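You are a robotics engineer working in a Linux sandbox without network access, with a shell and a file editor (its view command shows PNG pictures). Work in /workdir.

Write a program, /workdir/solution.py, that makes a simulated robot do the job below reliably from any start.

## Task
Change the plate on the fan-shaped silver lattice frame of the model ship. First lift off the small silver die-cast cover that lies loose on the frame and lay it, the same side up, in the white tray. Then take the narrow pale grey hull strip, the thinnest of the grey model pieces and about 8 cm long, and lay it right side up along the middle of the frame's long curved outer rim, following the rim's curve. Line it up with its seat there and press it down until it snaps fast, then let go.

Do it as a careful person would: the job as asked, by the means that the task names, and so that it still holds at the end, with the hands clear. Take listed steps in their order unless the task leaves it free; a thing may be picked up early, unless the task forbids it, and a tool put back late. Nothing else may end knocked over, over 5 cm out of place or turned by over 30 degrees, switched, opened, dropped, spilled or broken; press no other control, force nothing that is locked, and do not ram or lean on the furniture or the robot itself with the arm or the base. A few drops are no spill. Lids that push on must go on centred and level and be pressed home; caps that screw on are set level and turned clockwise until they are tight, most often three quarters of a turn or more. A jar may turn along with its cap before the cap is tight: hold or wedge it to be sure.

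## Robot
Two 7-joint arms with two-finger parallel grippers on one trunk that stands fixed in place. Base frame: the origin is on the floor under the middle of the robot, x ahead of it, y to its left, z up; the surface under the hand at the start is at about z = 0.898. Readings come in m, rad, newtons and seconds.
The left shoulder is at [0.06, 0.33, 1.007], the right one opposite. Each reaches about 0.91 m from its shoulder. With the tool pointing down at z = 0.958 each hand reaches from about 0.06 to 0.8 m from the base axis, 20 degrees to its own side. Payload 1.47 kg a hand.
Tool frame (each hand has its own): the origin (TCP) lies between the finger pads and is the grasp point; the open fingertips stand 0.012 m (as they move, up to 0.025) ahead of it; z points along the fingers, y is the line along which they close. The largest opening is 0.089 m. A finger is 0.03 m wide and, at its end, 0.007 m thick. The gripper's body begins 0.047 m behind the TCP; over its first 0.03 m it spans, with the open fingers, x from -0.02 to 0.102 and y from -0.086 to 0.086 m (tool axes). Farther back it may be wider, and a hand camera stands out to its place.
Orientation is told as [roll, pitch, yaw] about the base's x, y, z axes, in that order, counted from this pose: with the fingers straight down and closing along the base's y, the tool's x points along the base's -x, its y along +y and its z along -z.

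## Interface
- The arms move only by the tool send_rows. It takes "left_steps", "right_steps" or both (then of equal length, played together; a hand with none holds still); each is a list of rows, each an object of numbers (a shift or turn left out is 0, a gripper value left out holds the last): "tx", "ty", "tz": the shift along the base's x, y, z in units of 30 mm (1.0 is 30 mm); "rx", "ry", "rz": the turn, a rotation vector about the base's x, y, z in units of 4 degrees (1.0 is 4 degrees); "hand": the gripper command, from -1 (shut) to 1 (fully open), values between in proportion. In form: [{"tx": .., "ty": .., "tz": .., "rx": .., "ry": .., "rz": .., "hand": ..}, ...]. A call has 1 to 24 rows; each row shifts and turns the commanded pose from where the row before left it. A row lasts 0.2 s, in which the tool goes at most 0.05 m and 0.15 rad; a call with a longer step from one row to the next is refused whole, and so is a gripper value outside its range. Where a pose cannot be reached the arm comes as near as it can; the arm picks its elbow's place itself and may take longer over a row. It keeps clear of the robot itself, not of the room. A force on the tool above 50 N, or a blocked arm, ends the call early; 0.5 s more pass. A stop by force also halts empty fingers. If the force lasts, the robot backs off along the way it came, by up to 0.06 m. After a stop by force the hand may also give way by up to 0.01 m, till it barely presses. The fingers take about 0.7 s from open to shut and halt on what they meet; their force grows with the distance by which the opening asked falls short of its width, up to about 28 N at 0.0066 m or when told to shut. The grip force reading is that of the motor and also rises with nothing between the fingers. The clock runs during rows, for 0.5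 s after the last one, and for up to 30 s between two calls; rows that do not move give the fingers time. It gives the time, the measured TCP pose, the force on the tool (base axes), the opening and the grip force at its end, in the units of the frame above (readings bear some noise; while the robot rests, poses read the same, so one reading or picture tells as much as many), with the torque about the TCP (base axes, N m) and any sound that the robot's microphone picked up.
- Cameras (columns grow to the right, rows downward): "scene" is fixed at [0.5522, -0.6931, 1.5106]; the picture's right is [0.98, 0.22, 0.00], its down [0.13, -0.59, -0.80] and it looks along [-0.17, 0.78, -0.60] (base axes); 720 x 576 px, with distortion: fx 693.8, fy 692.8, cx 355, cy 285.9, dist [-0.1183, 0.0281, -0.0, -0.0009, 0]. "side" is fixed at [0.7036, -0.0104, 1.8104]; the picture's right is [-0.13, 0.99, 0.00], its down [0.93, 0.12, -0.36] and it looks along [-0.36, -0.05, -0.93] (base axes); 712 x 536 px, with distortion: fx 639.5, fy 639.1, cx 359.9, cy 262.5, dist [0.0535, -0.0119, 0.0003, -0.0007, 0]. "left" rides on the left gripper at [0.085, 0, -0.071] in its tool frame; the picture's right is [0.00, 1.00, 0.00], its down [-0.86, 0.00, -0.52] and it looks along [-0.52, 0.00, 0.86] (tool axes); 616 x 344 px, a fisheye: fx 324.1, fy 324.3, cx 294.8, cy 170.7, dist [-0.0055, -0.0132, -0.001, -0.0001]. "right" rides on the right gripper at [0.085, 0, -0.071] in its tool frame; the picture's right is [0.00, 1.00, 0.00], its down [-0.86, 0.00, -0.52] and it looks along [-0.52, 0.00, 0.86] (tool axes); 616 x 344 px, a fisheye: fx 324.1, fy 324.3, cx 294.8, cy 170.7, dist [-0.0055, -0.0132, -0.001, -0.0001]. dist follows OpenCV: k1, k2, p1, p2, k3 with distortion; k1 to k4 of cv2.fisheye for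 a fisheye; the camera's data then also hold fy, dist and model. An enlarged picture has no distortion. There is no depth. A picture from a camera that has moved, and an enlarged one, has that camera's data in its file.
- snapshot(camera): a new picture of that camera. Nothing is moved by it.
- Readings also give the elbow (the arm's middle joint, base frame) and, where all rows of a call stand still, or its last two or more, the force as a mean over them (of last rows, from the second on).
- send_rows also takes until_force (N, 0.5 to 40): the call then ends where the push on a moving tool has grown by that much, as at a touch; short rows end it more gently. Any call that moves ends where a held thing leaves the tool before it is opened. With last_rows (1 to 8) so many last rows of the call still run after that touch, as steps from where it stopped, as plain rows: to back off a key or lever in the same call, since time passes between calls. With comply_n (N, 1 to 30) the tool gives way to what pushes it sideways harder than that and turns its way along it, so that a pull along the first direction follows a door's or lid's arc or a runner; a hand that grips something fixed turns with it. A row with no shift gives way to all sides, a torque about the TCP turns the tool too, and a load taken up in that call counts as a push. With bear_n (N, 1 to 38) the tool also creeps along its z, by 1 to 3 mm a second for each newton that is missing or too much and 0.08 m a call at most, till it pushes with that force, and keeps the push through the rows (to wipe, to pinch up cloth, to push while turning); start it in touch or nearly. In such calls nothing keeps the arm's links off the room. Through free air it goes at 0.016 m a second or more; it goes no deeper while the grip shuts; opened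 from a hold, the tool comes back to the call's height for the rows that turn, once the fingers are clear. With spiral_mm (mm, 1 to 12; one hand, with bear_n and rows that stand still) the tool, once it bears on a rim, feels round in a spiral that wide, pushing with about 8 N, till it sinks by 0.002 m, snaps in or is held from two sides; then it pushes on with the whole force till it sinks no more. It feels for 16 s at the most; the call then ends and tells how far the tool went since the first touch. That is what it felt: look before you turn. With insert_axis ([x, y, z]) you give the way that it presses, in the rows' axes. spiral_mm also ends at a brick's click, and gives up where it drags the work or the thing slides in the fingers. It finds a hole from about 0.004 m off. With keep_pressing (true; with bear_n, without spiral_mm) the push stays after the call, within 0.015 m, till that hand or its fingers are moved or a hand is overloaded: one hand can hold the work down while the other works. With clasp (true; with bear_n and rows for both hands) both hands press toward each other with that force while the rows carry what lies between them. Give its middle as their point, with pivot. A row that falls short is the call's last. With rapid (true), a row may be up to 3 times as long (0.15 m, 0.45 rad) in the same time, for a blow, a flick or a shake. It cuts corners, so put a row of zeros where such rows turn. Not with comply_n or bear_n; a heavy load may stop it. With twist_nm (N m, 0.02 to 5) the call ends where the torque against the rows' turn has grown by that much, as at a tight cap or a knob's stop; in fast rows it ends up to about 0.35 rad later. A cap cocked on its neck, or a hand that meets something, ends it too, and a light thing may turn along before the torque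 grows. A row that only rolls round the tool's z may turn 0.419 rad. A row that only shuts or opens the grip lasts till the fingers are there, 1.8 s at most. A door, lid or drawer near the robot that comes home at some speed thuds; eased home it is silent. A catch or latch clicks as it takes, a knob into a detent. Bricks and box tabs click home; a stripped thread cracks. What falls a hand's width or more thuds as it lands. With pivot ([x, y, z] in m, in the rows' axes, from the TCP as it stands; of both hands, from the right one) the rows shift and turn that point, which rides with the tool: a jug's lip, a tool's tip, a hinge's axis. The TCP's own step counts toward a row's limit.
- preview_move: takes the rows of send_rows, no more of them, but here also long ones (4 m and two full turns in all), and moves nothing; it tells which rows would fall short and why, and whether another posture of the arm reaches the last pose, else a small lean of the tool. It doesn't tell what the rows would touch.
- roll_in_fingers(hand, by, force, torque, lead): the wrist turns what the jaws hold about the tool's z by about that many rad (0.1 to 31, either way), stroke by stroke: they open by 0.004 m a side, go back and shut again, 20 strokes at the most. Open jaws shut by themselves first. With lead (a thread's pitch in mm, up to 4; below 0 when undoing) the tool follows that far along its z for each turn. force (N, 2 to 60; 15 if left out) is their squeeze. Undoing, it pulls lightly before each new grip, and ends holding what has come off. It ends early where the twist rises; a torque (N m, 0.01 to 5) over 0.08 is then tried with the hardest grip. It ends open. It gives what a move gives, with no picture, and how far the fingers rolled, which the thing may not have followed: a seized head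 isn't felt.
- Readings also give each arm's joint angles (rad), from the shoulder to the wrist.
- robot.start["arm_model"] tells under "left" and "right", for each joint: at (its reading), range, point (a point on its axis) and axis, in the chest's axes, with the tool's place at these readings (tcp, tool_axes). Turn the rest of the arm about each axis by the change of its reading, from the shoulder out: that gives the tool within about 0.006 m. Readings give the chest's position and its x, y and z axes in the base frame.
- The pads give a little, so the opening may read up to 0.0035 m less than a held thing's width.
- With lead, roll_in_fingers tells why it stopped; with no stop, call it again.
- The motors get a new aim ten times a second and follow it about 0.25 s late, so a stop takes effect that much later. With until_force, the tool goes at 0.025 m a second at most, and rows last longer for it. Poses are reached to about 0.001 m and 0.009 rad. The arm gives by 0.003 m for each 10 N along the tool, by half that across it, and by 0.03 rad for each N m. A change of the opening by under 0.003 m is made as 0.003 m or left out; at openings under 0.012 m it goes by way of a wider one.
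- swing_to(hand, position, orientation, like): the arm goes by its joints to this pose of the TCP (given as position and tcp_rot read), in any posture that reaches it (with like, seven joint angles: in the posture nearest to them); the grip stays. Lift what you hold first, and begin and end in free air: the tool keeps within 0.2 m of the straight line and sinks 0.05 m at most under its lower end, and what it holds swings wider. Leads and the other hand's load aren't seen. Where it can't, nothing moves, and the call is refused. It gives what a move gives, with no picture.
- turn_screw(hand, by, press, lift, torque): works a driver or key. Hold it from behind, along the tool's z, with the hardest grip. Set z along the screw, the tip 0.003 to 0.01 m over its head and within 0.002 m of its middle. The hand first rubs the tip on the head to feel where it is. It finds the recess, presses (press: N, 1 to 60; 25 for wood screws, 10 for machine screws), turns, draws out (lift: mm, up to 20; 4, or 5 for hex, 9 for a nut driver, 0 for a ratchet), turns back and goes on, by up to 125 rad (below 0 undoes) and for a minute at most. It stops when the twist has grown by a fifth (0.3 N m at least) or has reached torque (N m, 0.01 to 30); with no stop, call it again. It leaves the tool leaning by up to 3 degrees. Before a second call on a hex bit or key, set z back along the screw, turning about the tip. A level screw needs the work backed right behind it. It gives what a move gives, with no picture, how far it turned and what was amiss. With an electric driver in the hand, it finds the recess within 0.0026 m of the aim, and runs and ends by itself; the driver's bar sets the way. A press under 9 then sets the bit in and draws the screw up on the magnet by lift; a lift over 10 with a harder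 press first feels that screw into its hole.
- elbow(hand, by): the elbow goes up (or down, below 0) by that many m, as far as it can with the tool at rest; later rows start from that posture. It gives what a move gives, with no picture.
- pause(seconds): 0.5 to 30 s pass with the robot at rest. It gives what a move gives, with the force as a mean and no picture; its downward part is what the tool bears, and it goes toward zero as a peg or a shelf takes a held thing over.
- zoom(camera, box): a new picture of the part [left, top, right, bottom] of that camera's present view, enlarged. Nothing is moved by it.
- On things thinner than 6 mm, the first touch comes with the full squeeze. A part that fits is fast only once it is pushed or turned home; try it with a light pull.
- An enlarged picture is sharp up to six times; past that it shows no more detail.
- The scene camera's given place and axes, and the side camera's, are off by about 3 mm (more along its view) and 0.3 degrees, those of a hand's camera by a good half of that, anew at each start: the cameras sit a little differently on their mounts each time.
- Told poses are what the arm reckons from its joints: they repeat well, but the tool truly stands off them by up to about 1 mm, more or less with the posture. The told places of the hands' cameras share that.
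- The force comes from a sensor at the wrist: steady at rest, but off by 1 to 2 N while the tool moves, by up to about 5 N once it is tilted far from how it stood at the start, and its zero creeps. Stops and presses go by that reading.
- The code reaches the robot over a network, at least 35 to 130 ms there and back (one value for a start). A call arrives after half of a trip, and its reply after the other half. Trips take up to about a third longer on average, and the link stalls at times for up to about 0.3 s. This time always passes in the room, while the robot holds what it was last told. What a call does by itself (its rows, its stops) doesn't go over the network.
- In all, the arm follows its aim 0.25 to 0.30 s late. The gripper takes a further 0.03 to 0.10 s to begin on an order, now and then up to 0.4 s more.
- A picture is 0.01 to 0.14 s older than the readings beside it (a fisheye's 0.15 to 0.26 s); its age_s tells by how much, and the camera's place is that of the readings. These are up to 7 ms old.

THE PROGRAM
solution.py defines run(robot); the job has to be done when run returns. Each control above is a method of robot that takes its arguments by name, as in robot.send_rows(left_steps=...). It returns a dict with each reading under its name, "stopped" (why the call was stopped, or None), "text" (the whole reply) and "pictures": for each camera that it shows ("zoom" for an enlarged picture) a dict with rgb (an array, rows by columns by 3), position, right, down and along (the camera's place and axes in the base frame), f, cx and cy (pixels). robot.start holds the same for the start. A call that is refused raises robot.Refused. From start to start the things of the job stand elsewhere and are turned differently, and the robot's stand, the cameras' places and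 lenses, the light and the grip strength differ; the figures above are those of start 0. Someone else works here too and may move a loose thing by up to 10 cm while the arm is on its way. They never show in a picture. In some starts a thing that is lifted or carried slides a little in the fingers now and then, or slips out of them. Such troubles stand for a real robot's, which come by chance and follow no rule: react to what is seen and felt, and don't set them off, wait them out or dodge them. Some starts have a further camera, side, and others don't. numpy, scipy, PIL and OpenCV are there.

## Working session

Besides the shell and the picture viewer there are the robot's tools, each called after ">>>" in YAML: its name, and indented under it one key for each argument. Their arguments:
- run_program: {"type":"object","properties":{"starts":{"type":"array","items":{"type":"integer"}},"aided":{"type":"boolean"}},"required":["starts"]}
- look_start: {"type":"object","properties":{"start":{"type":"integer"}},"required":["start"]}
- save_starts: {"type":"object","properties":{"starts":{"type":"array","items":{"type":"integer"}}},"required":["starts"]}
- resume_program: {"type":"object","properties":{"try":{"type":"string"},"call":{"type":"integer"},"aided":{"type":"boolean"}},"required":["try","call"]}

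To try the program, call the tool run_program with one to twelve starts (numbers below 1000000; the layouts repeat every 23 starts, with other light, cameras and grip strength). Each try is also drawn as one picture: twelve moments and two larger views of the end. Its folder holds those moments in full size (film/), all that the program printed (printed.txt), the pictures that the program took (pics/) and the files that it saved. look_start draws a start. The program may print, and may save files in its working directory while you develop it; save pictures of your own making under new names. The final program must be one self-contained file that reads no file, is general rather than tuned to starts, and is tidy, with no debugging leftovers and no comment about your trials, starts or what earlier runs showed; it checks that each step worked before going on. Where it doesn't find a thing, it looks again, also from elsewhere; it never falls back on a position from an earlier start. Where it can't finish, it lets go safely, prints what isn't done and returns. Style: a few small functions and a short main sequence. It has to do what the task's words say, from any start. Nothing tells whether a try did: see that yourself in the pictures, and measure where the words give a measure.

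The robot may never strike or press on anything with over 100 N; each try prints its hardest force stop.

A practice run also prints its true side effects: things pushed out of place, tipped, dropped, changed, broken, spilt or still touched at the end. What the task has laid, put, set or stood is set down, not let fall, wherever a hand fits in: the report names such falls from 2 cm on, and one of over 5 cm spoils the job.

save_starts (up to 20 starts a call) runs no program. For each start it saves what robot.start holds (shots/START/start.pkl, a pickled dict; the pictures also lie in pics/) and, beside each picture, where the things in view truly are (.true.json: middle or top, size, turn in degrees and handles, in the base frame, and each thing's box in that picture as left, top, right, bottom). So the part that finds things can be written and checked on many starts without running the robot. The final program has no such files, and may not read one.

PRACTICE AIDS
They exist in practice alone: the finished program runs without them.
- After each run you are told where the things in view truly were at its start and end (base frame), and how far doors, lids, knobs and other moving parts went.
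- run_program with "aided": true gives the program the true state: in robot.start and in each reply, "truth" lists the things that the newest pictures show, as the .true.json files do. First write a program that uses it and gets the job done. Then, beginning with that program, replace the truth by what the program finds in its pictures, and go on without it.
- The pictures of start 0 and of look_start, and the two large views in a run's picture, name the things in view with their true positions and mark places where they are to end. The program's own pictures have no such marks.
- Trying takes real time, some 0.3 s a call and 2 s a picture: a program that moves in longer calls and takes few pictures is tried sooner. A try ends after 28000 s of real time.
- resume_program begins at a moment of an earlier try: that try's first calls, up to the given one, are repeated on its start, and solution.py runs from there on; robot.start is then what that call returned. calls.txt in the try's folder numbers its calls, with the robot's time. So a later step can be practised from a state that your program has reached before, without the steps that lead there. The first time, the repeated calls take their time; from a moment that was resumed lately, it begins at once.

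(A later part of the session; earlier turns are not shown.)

View /workdir/dev/cov.png

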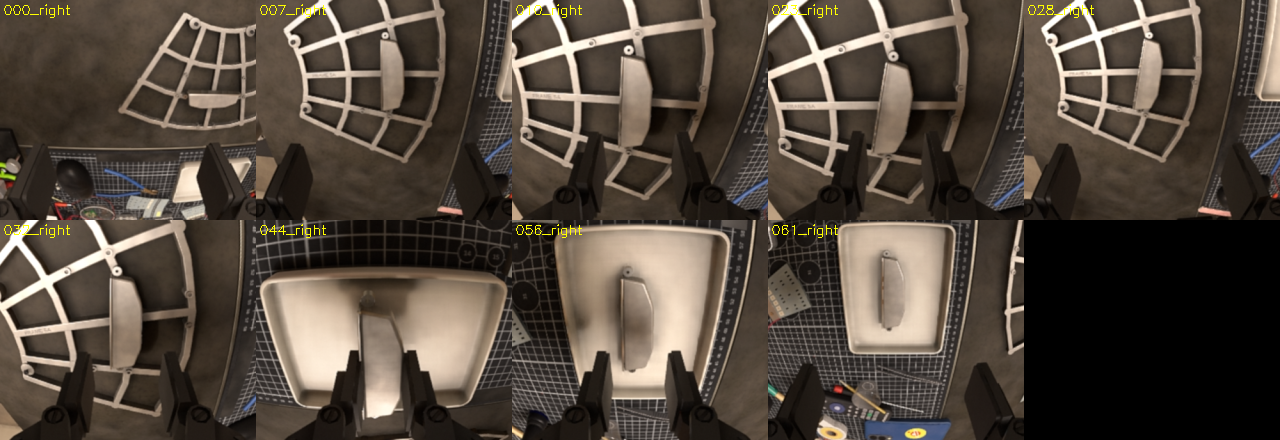

